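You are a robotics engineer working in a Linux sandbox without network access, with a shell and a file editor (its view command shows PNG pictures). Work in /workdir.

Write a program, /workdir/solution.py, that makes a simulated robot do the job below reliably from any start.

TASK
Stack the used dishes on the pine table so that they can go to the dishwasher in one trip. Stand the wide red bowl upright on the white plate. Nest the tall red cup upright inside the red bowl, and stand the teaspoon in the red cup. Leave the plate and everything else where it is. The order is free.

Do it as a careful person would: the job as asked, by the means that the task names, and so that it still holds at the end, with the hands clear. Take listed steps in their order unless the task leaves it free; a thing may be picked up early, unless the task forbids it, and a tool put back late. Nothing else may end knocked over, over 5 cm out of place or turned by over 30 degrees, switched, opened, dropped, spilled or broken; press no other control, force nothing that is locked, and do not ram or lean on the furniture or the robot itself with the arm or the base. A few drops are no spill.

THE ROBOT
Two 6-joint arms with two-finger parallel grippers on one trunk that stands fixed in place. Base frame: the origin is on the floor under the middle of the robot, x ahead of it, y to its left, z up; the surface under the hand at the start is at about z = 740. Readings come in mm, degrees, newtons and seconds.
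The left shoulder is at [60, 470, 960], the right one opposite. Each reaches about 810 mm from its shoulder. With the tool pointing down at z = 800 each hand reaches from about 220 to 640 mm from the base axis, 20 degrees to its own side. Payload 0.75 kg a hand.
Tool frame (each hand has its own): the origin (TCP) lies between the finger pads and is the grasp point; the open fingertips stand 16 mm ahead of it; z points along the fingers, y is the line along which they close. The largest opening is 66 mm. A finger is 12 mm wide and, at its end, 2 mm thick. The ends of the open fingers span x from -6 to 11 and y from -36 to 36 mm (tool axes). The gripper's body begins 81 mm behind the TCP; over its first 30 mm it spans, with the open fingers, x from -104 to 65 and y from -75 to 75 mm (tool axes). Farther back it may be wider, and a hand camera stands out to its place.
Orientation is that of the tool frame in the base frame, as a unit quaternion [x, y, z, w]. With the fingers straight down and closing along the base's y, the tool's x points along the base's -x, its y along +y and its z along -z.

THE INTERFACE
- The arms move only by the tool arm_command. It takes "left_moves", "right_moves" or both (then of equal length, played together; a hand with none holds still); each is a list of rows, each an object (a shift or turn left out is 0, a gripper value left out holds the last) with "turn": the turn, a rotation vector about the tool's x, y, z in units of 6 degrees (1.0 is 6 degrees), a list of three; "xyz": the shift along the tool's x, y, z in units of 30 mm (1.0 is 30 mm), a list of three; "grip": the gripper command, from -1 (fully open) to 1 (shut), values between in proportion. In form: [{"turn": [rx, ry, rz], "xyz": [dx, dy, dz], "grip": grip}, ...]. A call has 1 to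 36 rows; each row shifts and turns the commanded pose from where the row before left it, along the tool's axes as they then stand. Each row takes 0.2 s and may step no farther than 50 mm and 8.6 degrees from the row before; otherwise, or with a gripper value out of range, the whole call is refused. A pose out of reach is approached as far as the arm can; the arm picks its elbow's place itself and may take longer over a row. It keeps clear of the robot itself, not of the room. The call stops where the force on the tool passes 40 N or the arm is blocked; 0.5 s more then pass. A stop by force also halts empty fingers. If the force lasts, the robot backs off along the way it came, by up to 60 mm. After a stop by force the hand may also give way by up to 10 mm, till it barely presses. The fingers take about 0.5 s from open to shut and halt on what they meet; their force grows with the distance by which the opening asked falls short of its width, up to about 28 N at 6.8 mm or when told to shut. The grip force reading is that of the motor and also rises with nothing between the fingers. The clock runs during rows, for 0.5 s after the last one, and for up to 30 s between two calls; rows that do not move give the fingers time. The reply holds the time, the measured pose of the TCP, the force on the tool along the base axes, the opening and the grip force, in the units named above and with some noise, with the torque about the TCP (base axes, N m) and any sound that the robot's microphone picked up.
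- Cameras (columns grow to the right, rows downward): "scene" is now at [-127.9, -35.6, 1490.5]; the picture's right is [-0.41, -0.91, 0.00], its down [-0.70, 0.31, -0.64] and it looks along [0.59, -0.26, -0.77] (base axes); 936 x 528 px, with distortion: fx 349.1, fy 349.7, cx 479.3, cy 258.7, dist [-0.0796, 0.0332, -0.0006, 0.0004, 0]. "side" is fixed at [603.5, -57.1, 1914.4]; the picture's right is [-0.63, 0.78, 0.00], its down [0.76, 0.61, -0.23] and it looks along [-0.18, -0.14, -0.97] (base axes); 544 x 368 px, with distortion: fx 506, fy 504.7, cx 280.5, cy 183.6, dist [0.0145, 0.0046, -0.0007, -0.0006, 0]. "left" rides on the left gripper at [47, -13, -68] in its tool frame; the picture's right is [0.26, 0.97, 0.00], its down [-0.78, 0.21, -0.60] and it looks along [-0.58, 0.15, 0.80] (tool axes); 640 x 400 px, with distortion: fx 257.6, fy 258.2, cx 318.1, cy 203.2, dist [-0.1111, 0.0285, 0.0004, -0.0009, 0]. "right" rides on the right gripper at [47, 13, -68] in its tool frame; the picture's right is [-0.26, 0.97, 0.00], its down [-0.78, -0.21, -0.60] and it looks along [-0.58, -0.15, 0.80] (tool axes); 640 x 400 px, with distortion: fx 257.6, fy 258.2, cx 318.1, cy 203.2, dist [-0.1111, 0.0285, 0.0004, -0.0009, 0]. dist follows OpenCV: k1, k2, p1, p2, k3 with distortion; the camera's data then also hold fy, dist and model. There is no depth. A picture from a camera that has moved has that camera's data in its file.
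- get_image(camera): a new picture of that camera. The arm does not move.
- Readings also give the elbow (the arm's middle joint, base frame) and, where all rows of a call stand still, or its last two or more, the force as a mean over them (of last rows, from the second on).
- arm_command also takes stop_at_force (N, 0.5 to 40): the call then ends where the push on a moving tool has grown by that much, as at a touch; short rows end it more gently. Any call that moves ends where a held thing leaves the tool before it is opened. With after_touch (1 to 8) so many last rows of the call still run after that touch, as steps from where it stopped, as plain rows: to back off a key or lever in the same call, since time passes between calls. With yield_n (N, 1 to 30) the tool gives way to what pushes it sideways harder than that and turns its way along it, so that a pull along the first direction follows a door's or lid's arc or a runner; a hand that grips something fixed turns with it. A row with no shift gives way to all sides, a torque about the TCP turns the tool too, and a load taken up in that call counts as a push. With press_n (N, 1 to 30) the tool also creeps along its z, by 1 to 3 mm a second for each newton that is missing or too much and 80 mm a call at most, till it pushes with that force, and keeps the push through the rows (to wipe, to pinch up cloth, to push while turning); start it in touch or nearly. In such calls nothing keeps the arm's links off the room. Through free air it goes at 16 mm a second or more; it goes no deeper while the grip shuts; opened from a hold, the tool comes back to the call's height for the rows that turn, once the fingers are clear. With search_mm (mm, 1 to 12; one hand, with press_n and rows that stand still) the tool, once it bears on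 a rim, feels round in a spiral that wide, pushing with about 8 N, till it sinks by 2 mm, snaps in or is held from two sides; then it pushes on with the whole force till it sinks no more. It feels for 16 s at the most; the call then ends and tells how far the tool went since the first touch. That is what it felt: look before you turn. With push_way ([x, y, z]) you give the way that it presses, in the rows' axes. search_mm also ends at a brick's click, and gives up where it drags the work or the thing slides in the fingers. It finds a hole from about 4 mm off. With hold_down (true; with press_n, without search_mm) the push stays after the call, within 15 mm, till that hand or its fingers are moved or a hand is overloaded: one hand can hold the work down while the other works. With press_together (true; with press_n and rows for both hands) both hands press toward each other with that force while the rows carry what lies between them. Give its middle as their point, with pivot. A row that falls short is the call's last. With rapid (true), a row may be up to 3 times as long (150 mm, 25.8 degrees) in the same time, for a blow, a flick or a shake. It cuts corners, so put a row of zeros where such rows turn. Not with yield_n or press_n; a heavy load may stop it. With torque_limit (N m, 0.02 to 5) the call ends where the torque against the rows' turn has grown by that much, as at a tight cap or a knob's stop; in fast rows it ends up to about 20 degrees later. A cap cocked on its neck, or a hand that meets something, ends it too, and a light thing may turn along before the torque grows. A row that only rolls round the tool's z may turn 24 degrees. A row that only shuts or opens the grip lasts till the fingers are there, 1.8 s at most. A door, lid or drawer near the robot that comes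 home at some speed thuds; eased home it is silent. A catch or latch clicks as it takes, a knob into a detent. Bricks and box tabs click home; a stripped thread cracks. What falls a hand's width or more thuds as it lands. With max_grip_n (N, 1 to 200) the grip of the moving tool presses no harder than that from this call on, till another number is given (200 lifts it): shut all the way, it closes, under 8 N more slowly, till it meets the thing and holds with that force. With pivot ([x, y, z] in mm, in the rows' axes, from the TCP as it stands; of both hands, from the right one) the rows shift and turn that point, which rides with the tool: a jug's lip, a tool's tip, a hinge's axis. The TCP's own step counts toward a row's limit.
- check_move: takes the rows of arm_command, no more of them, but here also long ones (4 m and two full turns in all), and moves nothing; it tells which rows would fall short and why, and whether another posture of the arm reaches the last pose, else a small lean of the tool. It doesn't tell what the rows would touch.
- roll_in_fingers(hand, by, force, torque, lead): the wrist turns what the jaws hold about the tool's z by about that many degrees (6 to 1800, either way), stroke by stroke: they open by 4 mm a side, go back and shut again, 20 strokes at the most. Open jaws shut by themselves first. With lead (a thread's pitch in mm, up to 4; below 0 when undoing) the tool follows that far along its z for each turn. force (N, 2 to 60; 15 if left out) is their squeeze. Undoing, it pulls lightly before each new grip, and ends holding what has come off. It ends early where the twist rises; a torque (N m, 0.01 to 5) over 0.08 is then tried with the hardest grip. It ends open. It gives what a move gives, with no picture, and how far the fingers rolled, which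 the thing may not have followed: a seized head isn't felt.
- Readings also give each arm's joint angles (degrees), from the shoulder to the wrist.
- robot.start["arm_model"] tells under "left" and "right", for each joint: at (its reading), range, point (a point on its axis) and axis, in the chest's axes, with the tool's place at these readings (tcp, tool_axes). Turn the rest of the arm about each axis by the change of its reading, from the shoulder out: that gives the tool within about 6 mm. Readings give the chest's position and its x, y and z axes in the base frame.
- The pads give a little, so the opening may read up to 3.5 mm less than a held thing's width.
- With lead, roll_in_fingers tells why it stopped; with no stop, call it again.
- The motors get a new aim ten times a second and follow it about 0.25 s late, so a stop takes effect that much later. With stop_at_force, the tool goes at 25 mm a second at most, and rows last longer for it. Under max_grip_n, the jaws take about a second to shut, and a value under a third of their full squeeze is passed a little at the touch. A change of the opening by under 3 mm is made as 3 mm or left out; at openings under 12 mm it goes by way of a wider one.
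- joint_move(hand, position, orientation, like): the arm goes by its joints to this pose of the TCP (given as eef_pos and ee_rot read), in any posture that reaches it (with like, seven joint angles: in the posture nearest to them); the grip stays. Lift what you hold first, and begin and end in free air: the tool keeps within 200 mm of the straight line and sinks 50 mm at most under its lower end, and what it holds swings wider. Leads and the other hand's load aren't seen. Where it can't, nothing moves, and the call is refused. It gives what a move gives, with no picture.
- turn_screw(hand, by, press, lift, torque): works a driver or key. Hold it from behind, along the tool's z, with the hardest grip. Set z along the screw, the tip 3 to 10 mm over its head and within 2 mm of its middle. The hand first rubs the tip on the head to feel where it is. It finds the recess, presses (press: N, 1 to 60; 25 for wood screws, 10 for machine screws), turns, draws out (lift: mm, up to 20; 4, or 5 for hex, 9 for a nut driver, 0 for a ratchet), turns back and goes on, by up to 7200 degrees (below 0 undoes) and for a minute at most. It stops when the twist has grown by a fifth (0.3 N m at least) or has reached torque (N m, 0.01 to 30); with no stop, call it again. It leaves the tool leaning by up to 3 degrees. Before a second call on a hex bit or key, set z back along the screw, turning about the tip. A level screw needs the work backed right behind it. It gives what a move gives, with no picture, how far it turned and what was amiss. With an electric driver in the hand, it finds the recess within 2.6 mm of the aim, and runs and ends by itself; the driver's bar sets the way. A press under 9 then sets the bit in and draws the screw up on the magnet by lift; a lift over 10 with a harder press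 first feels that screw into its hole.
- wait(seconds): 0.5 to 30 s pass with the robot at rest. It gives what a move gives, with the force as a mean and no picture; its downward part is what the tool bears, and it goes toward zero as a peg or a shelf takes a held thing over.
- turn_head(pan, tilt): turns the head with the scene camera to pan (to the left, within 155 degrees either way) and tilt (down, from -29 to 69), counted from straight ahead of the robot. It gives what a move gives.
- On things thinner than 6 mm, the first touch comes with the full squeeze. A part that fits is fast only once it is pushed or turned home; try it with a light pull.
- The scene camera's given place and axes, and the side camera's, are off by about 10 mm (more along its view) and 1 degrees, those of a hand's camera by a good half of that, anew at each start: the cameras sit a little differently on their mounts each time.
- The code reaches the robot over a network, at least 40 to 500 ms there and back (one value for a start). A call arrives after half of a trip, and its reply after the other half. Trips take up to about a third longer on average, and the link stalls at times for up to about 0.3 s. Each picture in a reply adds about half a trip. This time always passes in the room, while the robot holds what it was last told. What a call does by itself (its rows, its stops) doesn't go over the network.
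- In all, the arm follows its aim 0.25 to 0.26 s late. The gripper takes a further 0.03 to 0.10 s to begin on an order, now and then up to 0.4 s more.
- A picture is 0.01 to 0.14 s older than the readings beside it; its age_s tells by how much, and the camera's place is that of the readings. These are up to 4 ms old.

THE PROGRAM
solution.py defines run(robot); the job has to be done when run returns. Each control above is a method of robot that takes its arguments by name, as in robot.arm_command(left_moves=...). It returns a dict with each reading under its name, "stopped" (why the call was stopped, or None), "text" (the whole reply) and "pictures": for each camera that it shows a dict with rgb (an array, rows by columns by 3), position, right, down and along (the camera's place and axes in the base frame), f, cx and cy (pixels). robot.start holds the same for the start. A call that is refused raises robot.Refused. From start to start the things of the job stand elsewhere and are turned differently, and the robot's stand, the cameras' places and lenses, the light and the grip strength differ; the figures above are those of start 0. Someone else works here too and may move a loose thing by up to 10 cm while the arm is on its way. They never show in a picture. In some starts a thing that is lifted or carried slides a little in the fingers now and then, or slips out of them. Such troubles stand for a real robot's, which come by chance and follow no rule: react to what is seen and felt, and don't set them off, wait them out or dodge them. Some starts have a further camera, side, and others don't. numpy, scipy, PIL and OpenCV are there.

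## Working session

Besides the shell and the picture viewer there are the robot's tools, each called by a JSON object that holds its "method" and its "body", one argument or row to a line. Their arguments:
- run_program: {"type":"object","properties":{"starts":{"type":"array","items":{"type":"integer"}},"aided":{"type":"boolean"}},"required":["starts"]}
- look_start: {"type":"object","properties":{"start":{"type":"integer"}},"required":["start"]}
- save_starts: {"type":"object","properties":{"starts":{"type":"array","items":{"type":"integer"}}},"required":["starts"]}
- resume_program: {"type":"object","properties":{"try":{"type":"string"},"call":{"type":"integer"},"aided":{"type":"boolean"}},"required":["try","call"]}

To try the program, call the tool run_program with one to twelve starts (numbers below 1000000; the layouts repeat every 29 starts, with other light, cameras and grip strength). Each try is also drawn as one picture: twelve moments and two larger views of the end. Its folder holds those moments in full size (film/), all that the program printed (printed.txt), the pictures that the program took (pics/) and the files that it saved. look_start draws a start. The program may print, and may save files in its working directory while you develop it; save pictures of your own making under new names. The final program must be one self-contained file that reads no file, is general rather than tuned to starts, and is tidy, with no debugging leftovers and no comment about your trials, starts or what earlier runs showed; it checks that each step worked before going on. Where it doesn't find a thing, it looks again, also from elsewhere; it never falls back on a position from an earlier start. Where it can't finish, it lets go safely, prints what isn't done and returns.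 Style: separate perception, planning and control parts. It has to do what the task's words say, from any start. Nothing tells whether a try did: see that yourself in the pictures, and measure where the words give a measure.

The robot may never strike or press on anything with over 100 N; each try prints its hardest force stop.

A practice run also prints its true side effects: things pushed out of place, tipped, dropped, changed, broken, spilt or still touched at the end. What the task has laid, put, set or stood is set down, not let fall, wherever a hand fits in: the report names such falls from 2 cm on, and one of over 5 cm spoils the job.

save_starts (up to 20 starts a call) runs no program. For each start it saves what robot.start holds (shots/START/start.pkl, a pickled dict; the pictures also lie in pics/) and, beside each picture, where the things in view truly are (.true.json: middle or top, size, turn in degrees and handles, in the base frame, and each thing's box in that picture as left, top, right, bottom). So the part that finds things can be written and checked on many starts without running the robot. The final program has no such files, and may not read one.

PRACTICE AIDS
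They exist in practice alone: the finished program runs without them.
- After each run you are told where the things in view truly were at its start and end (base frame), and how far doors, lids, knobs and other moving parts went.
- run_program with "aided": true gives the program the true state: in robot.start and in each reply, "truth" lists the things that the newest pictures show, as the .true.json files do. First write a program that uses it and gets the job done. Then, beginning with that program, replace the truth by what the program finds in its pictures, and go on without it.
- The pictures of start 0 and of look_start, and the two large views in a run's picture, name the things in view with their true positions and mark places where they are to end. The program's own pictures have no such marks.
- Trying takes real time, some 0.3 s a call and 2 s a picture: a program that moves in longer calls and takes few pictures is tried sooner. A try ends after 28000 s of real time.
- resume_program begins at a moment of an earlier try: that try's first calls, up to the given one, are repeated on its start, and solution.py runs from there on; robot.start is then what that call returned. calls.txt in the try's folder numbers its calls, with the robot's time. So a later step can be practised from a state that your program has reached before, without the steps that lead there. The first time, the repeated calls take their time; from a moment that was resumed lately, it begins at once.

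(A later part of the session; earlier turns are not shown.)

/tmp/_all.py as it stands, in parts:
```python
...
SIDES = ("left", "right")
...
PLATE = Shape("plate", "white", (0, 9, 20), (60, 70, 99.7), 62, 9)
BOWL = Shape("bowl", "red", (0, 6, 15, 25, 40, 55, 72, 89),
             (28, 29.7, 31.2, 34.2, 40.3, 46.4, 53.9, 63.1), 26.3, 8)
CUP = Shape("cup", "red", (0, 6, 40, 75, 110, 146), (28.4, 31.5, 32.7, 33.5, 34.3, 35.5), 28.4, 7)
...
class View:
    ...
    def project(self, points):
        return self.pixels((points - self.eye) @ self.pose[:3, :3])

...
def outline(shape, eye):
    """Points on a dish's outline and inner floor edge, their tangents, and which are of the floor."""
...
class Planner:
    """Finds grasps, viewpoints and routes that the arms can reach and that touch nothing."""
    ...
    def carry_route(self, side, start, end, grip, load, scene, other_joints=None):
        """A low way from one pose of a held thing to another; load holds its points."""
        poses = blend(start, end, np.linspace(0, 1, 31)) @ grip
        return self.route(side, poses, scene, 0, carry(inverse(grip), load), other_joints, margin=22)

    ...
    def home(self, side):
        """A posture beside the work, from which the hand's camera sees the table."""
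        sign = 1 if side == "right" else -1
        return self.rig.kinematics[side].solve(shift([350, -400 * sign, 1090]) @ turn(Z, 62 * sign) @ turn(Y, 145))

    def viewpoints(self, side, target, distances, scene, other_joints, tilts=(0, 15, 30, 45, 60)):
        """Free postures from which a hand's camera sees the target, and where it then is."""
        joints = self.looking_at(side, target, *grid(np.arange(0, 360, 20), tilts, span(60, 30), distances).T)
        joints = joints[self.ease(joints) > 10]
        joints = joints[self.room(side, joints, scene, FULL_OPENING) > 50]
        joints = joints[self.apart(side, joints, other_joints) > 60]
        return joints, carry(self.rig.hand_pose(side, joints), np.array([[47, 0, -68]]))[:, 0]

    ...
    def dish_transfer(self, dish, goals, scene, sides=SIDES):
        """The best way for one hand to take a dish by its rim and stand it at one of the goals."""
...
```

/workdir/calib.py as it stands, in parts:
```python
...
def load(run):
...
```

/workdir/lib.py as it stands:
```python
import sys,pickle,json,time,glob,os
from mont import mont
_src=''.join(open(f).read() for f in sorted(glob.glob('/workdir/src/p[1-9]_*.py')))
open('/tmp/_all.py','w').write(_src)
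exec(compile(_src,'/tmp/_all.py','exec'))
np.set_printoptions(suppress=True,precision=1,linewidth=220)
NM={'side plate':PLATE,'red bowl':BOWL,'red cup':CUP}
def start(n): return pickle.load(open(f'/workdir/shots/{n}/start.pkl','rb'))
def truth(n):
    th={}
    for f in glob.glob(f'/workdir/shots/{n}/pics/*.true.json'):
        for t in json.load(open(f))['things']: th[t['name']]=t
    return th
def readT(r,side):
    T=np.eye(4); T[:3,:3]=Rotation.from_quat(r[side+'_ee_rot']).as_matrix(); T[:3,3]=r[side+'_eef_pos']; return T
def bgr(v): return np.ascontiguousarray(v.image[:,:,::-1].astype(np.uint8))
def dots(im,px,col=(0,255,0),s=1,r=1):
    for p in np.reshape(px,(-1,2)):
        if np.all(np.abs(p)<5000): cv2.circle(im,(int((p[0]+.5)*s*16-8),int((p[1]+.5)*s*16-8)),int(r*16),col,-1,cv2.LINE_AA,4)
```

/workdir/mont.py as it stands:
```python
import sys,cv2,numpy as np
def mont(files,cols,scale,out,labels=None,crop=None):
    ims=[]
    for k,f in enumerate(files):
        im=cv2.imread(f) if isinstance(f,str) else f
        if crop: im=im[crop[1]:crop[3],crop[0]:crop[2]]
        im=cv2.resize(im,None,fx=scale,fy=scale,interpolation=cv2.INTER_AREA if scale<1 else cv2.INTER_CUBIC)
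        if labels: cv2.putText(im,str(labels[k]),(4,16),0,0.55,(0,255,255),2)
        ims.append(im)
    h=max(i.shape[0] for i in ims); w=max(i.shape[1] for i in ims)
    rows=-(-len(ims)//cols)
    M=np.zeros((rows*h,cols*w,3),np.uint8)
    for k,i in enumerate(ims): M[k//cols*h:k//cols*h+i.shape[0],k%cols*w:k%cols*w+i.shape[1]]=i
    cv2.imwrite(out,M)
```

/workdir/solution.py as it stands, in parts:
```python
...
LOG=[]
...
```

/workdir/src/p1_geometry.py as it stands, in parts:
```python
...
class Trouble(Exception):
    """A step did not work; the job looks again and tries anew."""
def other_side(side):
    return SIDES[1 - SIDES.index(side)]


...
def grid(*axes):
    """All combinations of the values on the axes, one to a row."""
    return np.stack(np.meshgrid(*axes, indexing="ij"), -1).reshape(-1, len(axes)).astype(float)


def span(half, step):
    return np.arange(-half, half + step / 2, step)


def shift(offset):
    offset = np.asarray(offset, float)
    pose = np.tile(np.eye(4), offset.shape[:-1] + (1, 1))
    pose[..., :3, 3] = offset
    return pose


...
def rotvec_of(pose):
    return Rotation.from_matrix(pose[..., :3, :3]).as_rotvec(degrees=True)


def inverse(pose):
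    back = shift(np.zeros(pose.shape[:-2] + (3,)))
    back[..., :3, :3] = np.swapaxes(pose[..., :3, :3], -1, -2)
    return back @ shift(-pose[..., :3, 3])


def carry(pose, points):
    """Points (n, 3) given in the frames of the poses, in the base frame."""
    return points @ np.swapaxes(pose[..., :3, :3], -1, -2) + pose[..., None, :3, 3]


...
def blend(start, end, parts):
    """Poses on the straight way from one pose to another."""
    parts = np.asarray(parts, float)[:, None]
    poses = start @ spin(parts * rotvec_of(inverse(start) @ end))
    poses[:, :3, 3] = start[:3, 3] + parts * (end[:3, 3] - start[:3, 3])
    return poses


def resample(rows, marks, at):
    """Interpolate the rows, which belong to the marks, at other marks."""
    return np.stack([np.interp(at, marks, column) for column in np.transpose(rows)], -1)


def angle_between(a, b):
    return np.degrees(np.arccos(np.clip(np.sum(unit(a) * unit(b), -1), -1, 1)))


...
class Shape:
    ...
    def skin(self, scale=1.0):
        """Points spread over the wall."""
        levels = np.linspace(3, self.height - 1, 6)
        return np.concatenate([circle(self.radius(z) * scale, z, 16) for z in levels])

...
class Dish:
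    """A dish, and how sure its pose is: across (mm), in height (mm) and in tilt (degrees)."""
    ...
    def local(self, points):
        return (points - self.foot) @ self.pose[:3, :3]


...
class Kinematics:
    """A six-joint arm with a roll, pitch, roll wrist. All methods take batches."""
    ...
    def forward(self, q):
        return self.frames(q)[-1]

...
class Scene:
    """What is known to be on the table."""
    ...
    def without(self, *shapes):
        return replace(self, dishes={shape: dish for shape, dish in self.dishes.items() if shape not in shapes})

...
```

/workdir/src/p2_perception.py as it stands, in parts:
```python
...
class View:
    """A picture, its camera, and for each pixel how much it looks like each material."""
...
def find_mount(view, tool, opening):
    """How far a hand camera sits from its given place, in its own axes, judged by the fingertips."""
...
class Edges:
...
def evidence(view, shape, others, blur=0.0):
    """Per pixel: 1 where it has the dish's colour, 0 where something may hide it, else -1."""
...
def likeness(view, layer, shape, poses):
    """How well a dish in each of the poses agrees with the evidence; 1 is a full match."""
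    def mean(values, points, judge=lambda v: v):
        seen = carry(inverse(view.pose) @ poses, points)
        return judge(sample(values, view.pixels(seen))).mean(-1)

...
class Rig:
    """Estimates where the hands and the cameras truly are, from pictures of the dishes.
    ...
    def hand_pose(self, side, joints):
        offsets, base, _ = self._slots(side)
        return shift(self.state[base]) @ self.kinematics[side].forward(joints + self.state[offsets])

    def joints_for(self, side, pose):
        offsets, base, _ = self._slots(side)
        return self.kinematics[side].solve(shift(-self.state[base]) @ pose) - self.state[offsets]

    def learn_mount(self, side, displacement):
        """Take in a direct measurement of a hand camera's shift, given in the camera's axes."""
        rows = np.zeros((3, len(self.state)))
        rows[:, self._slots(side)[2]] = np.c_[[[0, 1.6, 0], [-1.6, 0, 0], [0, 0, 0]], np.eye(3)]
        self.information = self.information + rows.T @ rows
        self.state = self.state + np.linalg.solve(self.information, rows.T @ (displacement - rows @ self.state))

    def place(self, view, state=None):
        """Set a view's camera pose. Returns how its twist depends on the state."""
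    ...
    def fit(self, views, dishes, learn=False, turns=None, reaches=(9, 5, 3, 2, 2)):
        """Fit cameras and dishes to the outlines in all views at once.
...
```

```bash
cd /workdir; cat >> src/p2_perception.py <<'EOF'
def agreement(views, shape, others, poses):
    """The likeness of a dish in each of the poses, summed over the views."""
    return sum(likeness(view, evidence(view, shape, others), shape, poses) for view in views)


def guess_dish(views, shape, found, last):
    """The likeliest place of a dish: where it was, on its support, or anywhere on the table."""
    poses = shift(grid(np.arange(200, 900, 10), span(650, 10), [TABLE_Z]))
    bonus = np.zeros(len(poses))
    support = found.get(SUPPORT.get(shape))
    if support is not None:
        apart = np.linalg.norm(poses[:, :3, 3] - support.foot, axis=1) > support.shape.rim + shape.radii[0] - 10
        seats = shift(support.foot + grid(span(30, 6), span(30, 6), [SEAT[shape]]))
        poses, bonus = np.r_[poses[apart], seats], np.r_[bonus[apart], np.full(len(seats), 0.05)]
    if last is not None:
        poses, bonus = np.r_[poses, [last.pose]], np.r_[bonus, 0.1]
    scores = agreement(views, shape, list(found.values()), poses) + bonus
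    best = poses[np.argmax(scores)]
    if scores.max() < 0.3:
        return None
    return Dish(shape, best) if best[2, 3] < TABLE_Z + 2 else Dish(shape, best, (30, 5, 5))


def find_dishes(rig, views, last, held=None):
    """The dishes that the views show, given where they were and which one is in a hand."""
    found = {held.shape: held} if held else {}
    for shape in (PLATE, BOWL, CUP):
        if shape not in found:
            dish = guess_dish(views, shape, found, last.get(shape))
            if dish is not None:
                found[shape] = dish
    if not found:
        return {}
    fitted, counts = rig.fit(views, list(found.values()), learn=True)
    return {dish.shape: dish for dish, (matched, expected) in zip(fitted, counts) if matched > max(0.6 * expected, 15)}


EOF
cat > src/p4_control.py <<'EOF'
# ======================================================================================
# Control
# ======================================================================================

FAST, STEADY, SLOW, CREEP = 36.0, 20.0, 10.0, 4.0  # mm a row
HEAD = (0.0, 52.0)


class Arm:
    """One arm. Poses are where the hand truly is, by the rig's estimate."""

    def __init__(self, body, side):
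        self.body, self.side = body, side
        self.kinematics = body.rig.kinematics[side]
        self.command = self.joints  # the joint angles that the motors aim at
        self.trim = np.zeros(6)  # added to a command, against sag and friction

    def reading(self, name):
        return self.body.readings[f"{self.side}_{name}"]

    @property
    def joints(self):
        return np.array(self.reading("joint angles"))[Kinematics.JOINTS]

    @property
    def pose(self):
        return self.body.rig.hand_pose(self.side, self.joints)

    @property
    def opening(self):
        return self.reading("grip_width")

    def send(self, rows, **options):
        self.body.readings = self.body.robot.arm_command(**{f"{self.side}_moves": rows}, **options)
        if self.body.readings["stopped"]:
            self.command, self.trim = self.joints, np.zeros(6)
            raise Trouble(f"the {self.side} arm stopped: {self.body.readings['stopped']}")

    def follow(self, waypoints, pace):
        """Move through joint angles, at pace mm a row."""
        corners = np.r_[[self.command], np.atleast_2d(waypoints) + self.trim]
        if not np.isfinite(corners).all():
            raise Trouble(f"out of the {self.side} arm's reach")
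        dense = resample(corners, np.arange(len(corners)), np.linspace(0, len(corners) - 1, 12 * len(corners) - 11))
        shifts, turns = self._steps(dense)
        effort = np.maximum(np.linalg.norm(shifts, axis=1), 5 * np.linalg.norm(turns, axis=1)) / pace
        effort = np.r_[0, np.cumsum(effort + 1e-6)]
        path = resample(dense, effort, np.linspace(0, effort[-1], int(effort[-1]) + 2))
        rows = [{"xyz": (d / 30).tolist(), "turn": (r / 6).tolist()} for d, r in zip(*self._steps(path))]
        for first in range(0, len(rows), 36):
            self.send(rows[first:first + 36])
        self.command = path[-1]

    def _steps(self, path):
        poses = self.kinematics.forward(path)
        steps = inverse(poses[:-1]) @ poses[1:]
        return steps[:, :3, 3], rotvec_of(steps)

    def line(self, pose, pace):
        """Move the hand in a straight line."""
        start = self.body.rig.hand_pose(self.side, self.command - self.trim)
        self.follow(self.body.rig.joints_for(self.side, blend(start, pose, np.linspace(0.125, 1, 8))), pace)

    def settle(self, pose, tolerance=2.0, tries=4):
        """In free air, trim the command until the readings show the hand at the pose."""
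        wanted = self.body.rig.joints_for(self.side, pose)
        for _ in range(tries):
            miss = inverse(pose) @ self.pose
            if np.linalg.norm(miss[:3, 3]) < tolerance and np.linalg.norm(rotvec_of(miss)) < tolerance:
                return
            self.trim = np.clip(self.trim + 0.8 * (wanted - self.joints), -3, 3)
            self.follow(wanted, SLOW)

    def reach(self, pose, pace=SLOW, **limits):
        self.line(pose, pace)
        self.settle(pose, **limits)

    def grip(self, opening, **options):
        self.send([{"grip": 1 - 2 * opening / FULL_OPENING}], **options)


class Body:
    """The robot with its newest readings, its cameras and the rig that calibrates them."""

    def __init__(self, robot):
        self.robot, self.readings = robot, robot.start
        chest = np.array(robot.start["chest position"])
        self.rig = Rig({side: Kinematics(robot.start["arm_model"][side], chest) for side in SIDES})
        self.arms = {side: Arm(self, side) for side in SIDES}

    def look(self, camera):
        picture = self.robot.get_image(camera=camera)["pictures"][camera]
        view = View(camera, picture, self.arms[camera].joints if camera in SIDES else None)
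        self.rig.place(view)
        return view

    def turn_head(self, pan, tilt):
        self.readings = self.robot.turn_head(pan=pan, tilt=tilt)


EOF
cat > src/p5_job.py <<'EOF'
# ======================================================================================
# The job
# ======================================================================================

class Job:
    def __init__(self, robot):
        self.body = Body(robot)
        self.rig, self.arms = self.body.rig, self.body.arms
        self.planner = Planner(self.rig)
        self.scene = Scene()

    def travel(self, side, joints):
        arm = self.arms[side]
        arm.trim = np.zeros(6)
        arm.follow(self.planner.travel(side, arm.joints, joints, self.scene, arm.opening,
                                       self.arms[other_side(side)].joints), FAST)

    def observe(self, cameras=("scene", *SIDES), held=None):
        views = [self.body.look(camera) for camera in cameras]
        found = find_dishes(self.rig, views, self.scene.dishes, held)
        self.scene.dishes.update(found)
        return found

    def calibrate(self):
        self.body.turn_head(*HEAD)
        for side in SIDES:
            self.travel(side, self.planner.home(side))
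        self.observe(["scene"])
        overview = self.body.look("scene")
        for side, arm in self.arms.items():
            seen = [arm.joints]
            mounts = []
            middle = np.mean([dish.foot for dish in self.scene.dishes.values()], 0) + 40 * Z
            joints, _ = self.planner.viewpoints(side, middle, (340, 420), self.scene, self.arms[other_side(side)].joints)
            joints = joints[(np.abs(joints[:, 3]) < 80) & (np.abs(joints[:, 5]) < 120)]
            for k in range(4):
                if k:
                    novelty = np.linalg.norm((joints[:, None] - np.array(seen)) * [1, 1, 1, 0.7, 1, 0.3], axis=-1).min(1)
                    seen.append(joints[np.argmax(novelty)])
                    self.travel(side, seen[-1])
                view = self.body.look(side)
                displacement, contrast = find_mount(view, arm.kinematics.forward(arm.joints), arm.opening)
                if contrast > 0.35:
                    self.rig.learn_mount(side, displacement)
                dishes = list(self.scene.dishes.values())
                fitted, _ = self.rig.fit([overview, view], dishes, True, [np.zeros(3), self.rig.aim(view, dishes)])
                self.scene.dishes = {dish.shape: dish for dish in fitted}
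            self.travel(side, self.planner.home(side))

    def watch(self, side, target, sweep):
        """Bring a hand's camera to where it sees the target from the side, clear of the other arm's sweep."""
        other = other_side(side)
        joints, eyes = self.planner.viewpoints(side, target, (300, 380, 460, 540), self.scene,
                                               np.r_[sweep[::3], sweep[-1:], [self.arms[other].joints]], tilts=(30, 45, 60))
        if len(joints):
            elevation = 90 - angle_between(eyes - target, Z)
            hull = self.planner.hull(other, sweep[-1])
            sight = eyes[:, None] + np.linspace(0, 0.85, 12)[:, None] * (target - eyes)[:, None]
            clear = (np.linalg.norm(sight[:, :, None] - hull[:, :3], axis=-1) - hull[:, 3]).min((1, 2))
            score = (np.minimum(clear, 50) - np.abs(elevation - 30) - 0.1 * np.linalg.norm(eyes - target, axis=1)
                     - 0.05 * np.abs(joints - self.arms[side].joints).sum(1))
            self.travel(side, joints[np.argmax(score)])

    def move_dish(self, shape):
        support = SUPPORT[shape]
        plan = self.planner.dish_transfer(self.scene.dishes[shape], self.scene.dishes[support].foot + SEAT[shape] * Z, self.scene)
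        arm = self.arms[plan.side]
        self.watch(other_side(plan.side), plan.goal[:3, 3] + 40 * Z, plan.sweep)
        self.travel(plan.side, self.rig.joints_for(plan.side, self.scene.dishes[shape].pose @ plan.standoff))
        self.observe(["scene", plan.side])
        arm.grip(OPENING[shape])
        dish = self.scene.dishes[shape]
        arm.reach(dish.pose @ plan.standoff, tolerance=4)
        arm.reach(dish.pose @ plan.grip)
        dish = self.observe(["scene", plan.side])[shape]
        arm.settle(dish.pose @ plan.grip)
        arm.grip(0)
        held = inverse(arm.pose) @ dish.pose
        arm.reach(shift(25 * Z) @ arm.pose, tolerance=5)
        dish = self.observe(held=Dish(shape, arm.pose @ held, (6, 6, 5)))[shape]
        held = inverse(arm.pose) @ dish.pose
        above = shift((25 if shape is BOWL else 45) * Z) @ plan.goal
        path = self.planner.carry_route(plan.side, dish.pose, above, inverse(held), shape.skin(), self.scene.without(shape))
        arm.follow(path, STEADY)
        for gap in (12, 0):
            dish = self.observe(held=Dish(shape, arm.pose @ held, (6, 6, 5)))[shape]
            held = inverse(arm.pose) @ dish.pose
            goal = plan.goal.copy()
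            goal[:3, 3] = self.scene.dishes[support].foot + (SEAT[shape] + gap) * Z
            arm.reach(goal @ inverse(held))
        for k in range(4):
            self.observe(held=Dish(shape, arm.pose @ held, (6, 6, 5)))
            arm.line(shift(-3 * (k + 1) * Z) @ goal @ inverse(held), CREEP)
        self.observe(held=Dish(shape, arm.pose @ held, (6, 6, 5)))
        arm.grip(OPENING[shape])
        arm.line(goal @ inverse(held) @ inverse(plan.grip) @ plan.standoff, SLOW)
        arm.grip(FULL_OPENING)
        for side in (plan.side, other_side(plan.side)):
            self.travel(side, self.planner.home(side))
        self.observe()


def run(robot):
    job = Job(robot)
    job.calibrate()
    job.observe()
    job.move_dish(BOWL)
    job.move_dish(CUP)
EOF
cat > src/dev.py <<'EOF'


# ---------------- development wrapper (not part of the final program) ----------------
import pickle, sys, traceback, time as _time
_run = run
def run(robot):
    np.set_printoptions(suppress=True, precision=1, linewidth=220)
    out = open('out.txt', 'w'); G = globals(); LOG = []; state = {}
    real_print = print
    def log(*a): real_print(f"[{state['body'].readings['t']:6.1f}]" if 'body' in state else '', *a, file=out, flush=True)
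    G['log'] = log
    G['print'] = lambda *a: (real_print(*a), log('PRINT', *a))
    def wrap(owner, name, after=None, before=None):
        f = getattr(owner, name) if not isinstance(owner, dict) else owner[name]
        def g(*a, **k):
            if before: before(*a, **k)
            r = f(*a, **k)
            if after: after(r, *a, **k)
            return r
        if isinstance(owner, dict): owner[name] = g
        else: setattr(owner, name, g)
    wrap(Body, '__init__', after=lambda r, s, *a: state.update(body=s))
    def look(self, camera):
        r = self.robot.get_image(camera=camera); picture = r['pictures'][camera]
        view = View(camera, picture, self.arms[camera].joints if camera in SIDES else None); self.rig.place(view)
        view.n = len(LOG); state['truth'] = r.get('truth')
        pic = {k: v for k, v in picture.items() if k != 'rgb'}
        LOG.append(dict(cam=camera, pic=pic, png=cv2.imencode('.png', np.asarray(picture['rgb'])[:, :, ::-1])[1], q={s: a.joints for s, a in self.arms.items()}, w={s: a.opening for s, a in self.arms.items()},
                        truth=r.get('truth'), state=self.rig.state.copy(), info=self.rig.information.copy(), t=self.readings['t']))
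        return view
    Body.look = look
    def fitted(r, rig, views, dishes, *a, **k):
        tr = {t['name'].split()[-1]: t for t in state.get('truth') or []}
        txt = ''
        for d, c in zip(*r):
            txt += f" | {d.shape.name} {d.foot} t{d.tilt:.1f} {c[0]:.0f}/{c[1]:.0f}"
            if d.shape.name in tr: t = tr[d.shape.name]; txt += f" err{d.pose[:3, 3] + d.pose[:3, 2] * d.shape.height / 2 - t['centre']} T{t.get('tilt')}"
        log('   fit', [(v.camera[0] + str(v.n)) for v in views], 'L' if rig.state is not state.get('old') else '-', txt); state['old'] = rig.state
        for v in views: LOG[v.n].update(pose=v.pose, dishes=[(d.shape.name, d.pose) for d in r[0]], guess=[(d.shape.name, d.pose, d.doubt) for d in dishes])
    wrap(Rig, 'fit', after=fitted)
    def moved(r, arm, way, pace):
        aim = arm.body.rig.hand_pose(arm.side, arm.command - arm.trim); m = inverse(aim) @ arm.pose
        log(f"      {arm.side[0]} pace{pace:.0f} at", arm.pose[:3, 3], 'off', arm.pose[:3, 3] - aim[:3, 3], f"{np.linalg.norm(rotvec_of(m)):.1f}deg", 'F', arm.reading('contact_force'), 'w', arm.opening)
    wrap(Arm, 'follow', after=moved)
    wrap(Arm, 'grip', after=lambda r, arm, w, **k: log(f"   {arm.side} grip {w} ->", arm.opening, arm.reading('grip_force'), arm.pose[:3, 3]))
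    wrap(Trouble, '__init__', before=lambda s, *a: log('TROUBLE', *a))
    for name in [n for n in vars(Job) if callable(vars(Job)[n]) and not n.startswith('_') and n not in ('observe', 'travel')]:
        wrap(Job, name, before=lambda s, *a, name=name, **k: log(name, *[getattr(x, 'name', x) for x in a if isinstance(x, (str, Shape, int, float))]))
    if 'dev_hooks' in G: G['dev_hooks'](wrap, log, LOG, state)
    t0 = _time.time()
    try: _run(robot)
    except Exception: log(traceback.format_exc()); real_print('CRASH', traceback.format_exc()[-900:])
    finally:
        log('real time', round(_time.time() - t0), 'pictures', len(LOG))
        pickle.dump(dict(log=LOG, model=robot.start['arm_model'], chest=robot.start['chest position']), open('log.pkl', 'wb'))
EOF
cat > build.sh <<'EOF'
#!/bin/bash
# ./build.sh        -> dev build (logging);   ./build.sh final -> clean program
cd /workdir
if [ "$1" = final ]; then cat src/p[1-9]_*.py > solution.py; else cat src/p[1-9]_*.py $1 src/dev.py > solution.py; fi
python3 -m py_compile solution.py && wc -l solution.py
EOF
chmod +x build.sh; ./build.sh; df -h /workdir | tail -1
```

```text
1106 solution.py
/dev/vda        252G  1.9G   80G   3% /
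```

{"method": "run_program", "body": {
  "starts": [0],
  "aided": true
}}

```text
start 0: the program ran to its end; ended at 59 s after 41 calls; force stops 0; side effects: red bowl is still touched; picture: runs/008_start0/film.png
truly, at the start (base frame, mm): red bowl middle [544.0, -100.0, 785.0], turned -105.0 degrees; side plate middle [333.0, -312.0, 750.0], turned -75.0 degrees; red cup middle [590.0, -322.0, 813.0], turned -136.0 degrees; teaspoon middle [269.0, -46.0, 747.0], turned -169.0 degrees; sponge middle [655.0, 310.0, 756.0]
truly, at the end (base frame, mm): red bowl middle [548.0, -98.0, 813.0], turned -107.0 degrees; side plate middle [333.0, -312.0, 750.0], turned -75.0 degrees; red cup middle [590.0, -322.0, 813.0], turned -136.0 degrees; teaspoon middle [269.0, -46.0, 747.0], turned -169.0 degrees; milk jug middle [815.0, 1.0, 790.0], turned -80.0 degrees
CRASH Traceback (most recent call last):
  File "solution.py", line 1102, in run
    try: _run(robot)
         ~~~~^^^^^^^
  File "solution.py", line 1050, in run
    job.move_dish(BOWL)
    ~~~~~~~~~~~~~^^^^^^
  File "solution.py", line 1068, in g
    r = f(*a, **k)
  File "solution.py", line 1023, in move_dish
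    dish = self.observe(held=Dish(shape, arm.pose @ held, (6, 6, 5)))[shape]
           ~~~~~~~~~~~~~~~~~~~~~~~~~~~~~~~~~~~~~~~~~~~~~~~~~~~~~~~~~~^^^^^^^
KeyError: Shape(name='bowl', colour='red', heights=(0, 6, 15, 25, 40, 55, 72, 89), radii=(28, 29.7, 31.2, 34.2, 40.3, 46.4, 53.9, 63.1), floor_radius=26.3, floor_height=8)
```

```bash
cd /workdir; cat >> lib.py <<'EOF'
SH={s.name:s for s in (PLATE,BOWL,CUP)}
def rundir(n): return sorted(glob.glob(f'/workdir/runs/{int(n):03d}_*'))[0] if str(n).isdigit() else glob.glob(f'/workdir/runs/{n}*')[0]
class Run:
    def __init__(s,n):
        s.dir=rundir(n); d=pickle.load(open(s.dir+'/log.pkl','rb')); s.log=d['log']; s.kin={k:Kinematics(d['model'][k],np.array(d['chest'])) for k in SIDES}
    def rig(s,i):
        r=Rig(s.kin); r.state=s.log[i]['state'].copy(); r.information=s.log[i]['info'].copy(); return r
    def view(s,i):
        l=s.log[i]; v=View(l['cam'],dict(l['pic'],rgb=cv2.imdecode(l['png'],1)[:,:,::-1]),l['q'].get(l['cam'])); s.rig(i).place(v); v.n=i; return v
    def draw(s,i,sc=1,over=True):
        l=s.log[i]; v=s.view(i); im=cv2.resize(bgr(v),None,fx=sc,fy=sc,interpolation=cv2.INTER_CUBIC)
        if 'pose' in l and over:
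            v.pose=l['pose']
            for n,T in l.get('dishes',[]):
                d=Dish(SH[n],T); dots(im,v.project(carry(T,outline(d.shape,d.local(v.eye))[0][::2])),(0,255,0) if n!='cup' else (255,255,0),sc,.8)
            if l.get('spoon') is not None: dots(im,v.project(carry(l['spoon'],spoon_points())),(255,0,255),sc,.7)
        return im
    def show(s,idx,cols=3,sc=1,out='/workdir/v/a.png',over=True):
        ims=[]
        for i in idx:
            im=s.draw(i,sc,over)
            if s.log[i]['cam']=='scene': im=im[int(40*sc):int(440*sc),int(150*sc):int(790*sc)]
            ims.append(im)
        mont(ims,cols,1,out,[f"{i} {s.log[i]['cam']} t{s.log[i]['t']:.0f}" for i in idx])
EOF
cat > show.py <<'EOF'
from lib import *
r=Run(sys.argv[1]); idx=eval(sys.argv[2]); idx=list(idx) if not isinstance(idx,int) else [idx]
r.show(idx,int(sys.argv[3]) if len(sys.argv)>3 else 3,float(sys.argv[4]) if len(sys.argv)>4 else .9,over=len(sys.argv)<6)
EOF
cat runs/008_start0/out.txt | cut -c1-260; python3 show.py 8 '[2,3,4,10,11,12,14,16,17,18,19,15]'
```

```text
[   0.0] calibrate
[   4.3]       l pace36 at [ 351.8  400.6 1087.7] off [ 1.8  0.6 -2.3] 1.0deg F [13.7, 1.2, 6.5] w 65.9
[   7.1]       r pace36 at [ 351.7 -400.7 1087. ] off [ 1.7 -0.7 -3. ] 0.7deg F [11.6, -2.1, 5.6] w 65.9
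[   7.1]    fit ['s0'] L  | plate [ 347.6 -315.4  740.1] t0.0 80/80 err[14.6 -3.4  0.1] T0 | bowl [ 558.4 -102.7  740. ] t0.0 134/140 err[14.3 -2.7 -0.5] T0 | cup [ 603.6 -324.7  739.9] t0.0 141/142 err[13.5 -2.7 -0.1] T0
[   7.1]    fit ['s1', 'l2'] L  | plate [ 346.5 -316.6  740.1] t0.1 108/108 err[13.5 -4.5  0.1] T0 | bowl [ 556.  -102.6  740.2] t0.0 247/253 err[12.  -2.6 -0.3] T0 | cup [ 604.1 -324.9  739.7] t0.1 250/261 err[14.  -2.9 -0.3] T0
[  12.8]       l pace36 at [ 313.8 -154.3  932.6] off [ 2.3  4.7 -8.3] 1.7deg F [-6.4, 26.9, -0.1] w 65.9
[  12.8]    fit ['s1', 'l3'] L  | plate [ 339.2 -312.9  740.2] t0.1 105/105 err[ 6.2 -0.9  0.2] T0 | bowl [ 550.2 -100.6  740.2] t0.1 223/230 err[ 6.2 -0.6 -0.3] T0 | cup [ 596.8 -323.7  739.5] t0.1 277/279 err[ 6.7 -1.6 -0.5] T0
[  17.3]       l pace36 at [535.9  84.9 889.9] off [ 1.6 -0.1  2.1] 1.3deg F [-0.9, -0.6, 4.8] w 65.9
[  17.3]    fit ['s1', 'l4'] L  | plate [ 338.7 -308.6  740.1] t0.2 148/152 err[5.7 3.4 0.1] T0 | bowl [549.6 -95.9 740.3] t0.1 249/255 err[ 5.6  4.  -0.2] T0 | cup [ 596.4 -318.8  739.5] t0.1 187/191 err[ 6.3  3.3 -0.5] T0
[  19.9]       l pace36 at [414.4  27.9 948.2] off [  2.3  -0.1 -17.5] 2.1deg F [13.5, -14.2, -0.6] w 65.9
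[  19.9]    fit ['s1', 'l5'] L  | plate [ 338.9 -309.7  740.1] t0.2 141/141 err[5.9 2.4 0.1] T0 | bowl [549.1 -96.5 740.6] t0.1 236/240 err[5.1 3.5 0.1] T0 | cup [ 596.6 -319.5  739.3] t0.1 249/259 err[ 6.5  2.6 -0.7] T0
[  23.7]       l pace36 at [ 356.1  394.4 1094.8] off [ 4.5 -3.  -1.2] 0.9deg F [13.3, -0.4, 5.5] w 65.9
[  23.7]    fit ['s1', 'r6'] L  | plate [ 336.1 -309.4  740.1] t0.2 84/85 err[3.1 2.6 0.1] T0 | bowl [547.5 -96.7 740.4] t0.1 261/271 err[ 3.4  3.2 -0.1] T0 | cup [ 593.1 -319.2  739.4] t0.1 283/284 err[ 2.9  2.9 -0.6] T0
[  28.8]       r pace36 at [294.7 -35.4 947.8] off [ 1.  -1.9 -3.1] 0.6deg F [-5.4, -24.4, -1.8] w 65.9
[  28.8]    fit ['s1', 'r7'] L  | plate [ 332.8 -311.9  740.2] t0.3 149/149 err[-0.2  0.1  0.2] T0 | bowl [543.8 -99.7 740.5] t0.1 246/264 err[-0.3  0.2  0. ] T0 | cup [ 590.8 -323.1  739.2] t0.2 285/287 err[ 0.6 -1.1 -0.8] T0
[  31.2]       r pace36 at [ 285.8 -232.4  915.6] off [ 2.3 -1.3 -4.4] 1.4deg F [1.6, 13.4, -4.7] w 65.9
[  31.2]    fit ['s1', 'r8'] L  | plate [ 331.5 -311.7  740.3] t0.2 125/125 err[-1.5  0.3  0.3] T0 | bowl [ 543.5 -100.   740.3] t0.2 219/229 err[-0.6  0.  -0.2] T0 | cup [ 590.  -323.1  739.2] t0.2 255/257 err[-0.3 -1.1 -0.8] T0
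[  36.3]       r pace36 at [ 478.6 -332.5 1117.1] off [-2.4  0.3  2.3] 0.8deg F [-19.5, -6.5, -12.1] w 65.9
[  36.3]    fit ['s1', 'r9'] L  | plate [ 331.7 -311.3  740.3] t0.2 129/130 err[-1.3  0.8  0.3] T0 | bowl [543.7 -99.6 740.2] t0.2 265/279 err[-0.4  0.3 -0.3] T0 | cup [ 588.5 -322.   739.5] t0.2 283/286 err[-1.6 -0.1 -0.5] T0
[  39.1]       r pace36 at [ 349.  -397.1 1093.5] off [ 1.9 -1.  -2.5] 0.9deg F [10.8, -1.3, 5.5] w 65.9
[  39.1]    fit ['s10', 'l11', 'r12'] L  | plate [ 332.2 -311.5  740.3] t0.3 118/118 err[-0.8  0.5  0.3] T0 | bowl [ 544.6 -100.   740.1] t0.1 372/382 err[ 0.5  0.  -0.4] T0 | cup [ 589.7 -322.5  739.5] t0.2 396/404 err[-0.5 -0.6 -0.5] T0
[  39.1] move_dish bowl
[  39.1] watch left
[  44.9]       l pace36 at [ 343.5 -121.2  905. ] off [ 2.2  6.2 -6.9] 1.5deg F [-12.8, 21.4, 0.6] w 65.9
[  48.0]       r pace36 at [ 524.5 -186.6  874.5] off [-1.8 -3.5  2.7] 0.3deg F [-13.5, -7.1, 2.1] w 65.9
[  48.0]    fit ['s13', 'r14'] L  | plate [ 331.1 -311.7  740.4] t0.3 81/81 err[-1.9  0.4  0.4] T0 | bowl [ 543.7 -100.9  740.2] t0.1 100/116 err[-0.4 -1.  -0.3] T0 | cup [ 588.7 -323.3  739.5] t0.2 123/126 err[-1.6 -1.3 -0.5] T0
[  49.9]    right grip 44.0 -> 44.0 0.1 [ 524.2 -184.2  873.8]
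[  50.8]       r pace10 at [ 524.9 -184.4  873.8] off [-0.4 -0.2  2. ] 0.3deg F [-2.2, -1.1, 3.5] w 44.0
[  52.6]       r pace10 at [ 532.1 -159.4  821.3] off [-0.7 -2.9  2.2] 0.6deg F [-14.6, -8.1, 4.3] w 44.0
[  53.5]       r pace10 at [ 533.6 -157.3  819.4] off [ 0.8 -0.8  0.3] 0.3deg F [-13.5, -8.2, 4.1] w 44.0
[  53.5]    fit ['s15', 'r16'] L  | plate [ 330.2 -311.3  740.4] t0.3 80/80 err[-2.8  0.7  0.4] T0 | bowl [ 542.9 -100.6  740.1] t0.2 86/105 err[-1.2 -0.6 -0.4] T0 | cup [ 588.7 -324.   739.5] t0.2 97/100 err[-1.5 -2.  -0.5] T0
[  55.5]    right grip 0 -> 3.4 27.9 [ 533.5 -156.   818.2]
[  56.7]       r pace10 at [ 529.  -157.2  820.4] off [ -4.5  -1.2 -22.7] 2.1deg F [-2.3, -0.6, -8.1] w 3.4
[  57.8]       r pace10 at [ 532.7 -155.4  835.5] off [-0.8  0.7 -7.6] 0.7deg F [-0.2, 1.1, -9.3] w 3.4
[  58.6]       r pace10 at [ 534.5 -155.4  844.3] off [1.  0.7 1.1] 0.2deg F [12.2, 6.4, -6.7] w 3.4
[  58.6]    fit ['s17', 'l18', 'r19'] L  | bowl [545.9 -97.7 769.2] t2.7 43/93 err[-1.7 -1.8  0.7] T3 | plate [ 330.8 -311.7  740.5] t0.3 148/148 err[-2.2  0.4  0.5] T0 | cup [ 589.5 -324.4  739.5] t0.2 193/217 err[-0.7 -2.4 -0.5] T0
[  58.6] Traceback (most recent call last):
  File "solution.py", line 1102, in run
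    try: _run(robot)
         ~~~~^^^^^^^
  File "solution.py", line 1050, in run
    job.move_dish(BOWL)
    ~~~~~~~~~~~~~^^^^^^
  File "solution.py", line 1068, in g
    r = f(*a, **k)
  File "solution.py", line 1023, in move_dish
    dish = self.observe(held=Dish(shape, arm.pose @ held, (6, 6, 5)))[shape]
           ~~~~~~~~~~~~~~~~~~~~~~~~~~~~~~~~~~~~~~~~~~~~~~~~~~~~~~~~~~^^^^^^^
KeyError: Shape(name='bowl', colour='red', heights=(0, 6, 15, 25, 40, 55, 72, 89), radii=(28, 29.7, 31.2, 34.2, 40.3, 46.4, 53.9, 63.1), floor_radius=26.3, floor_height=8)

[  58.6] real time 72 pictures 20
```

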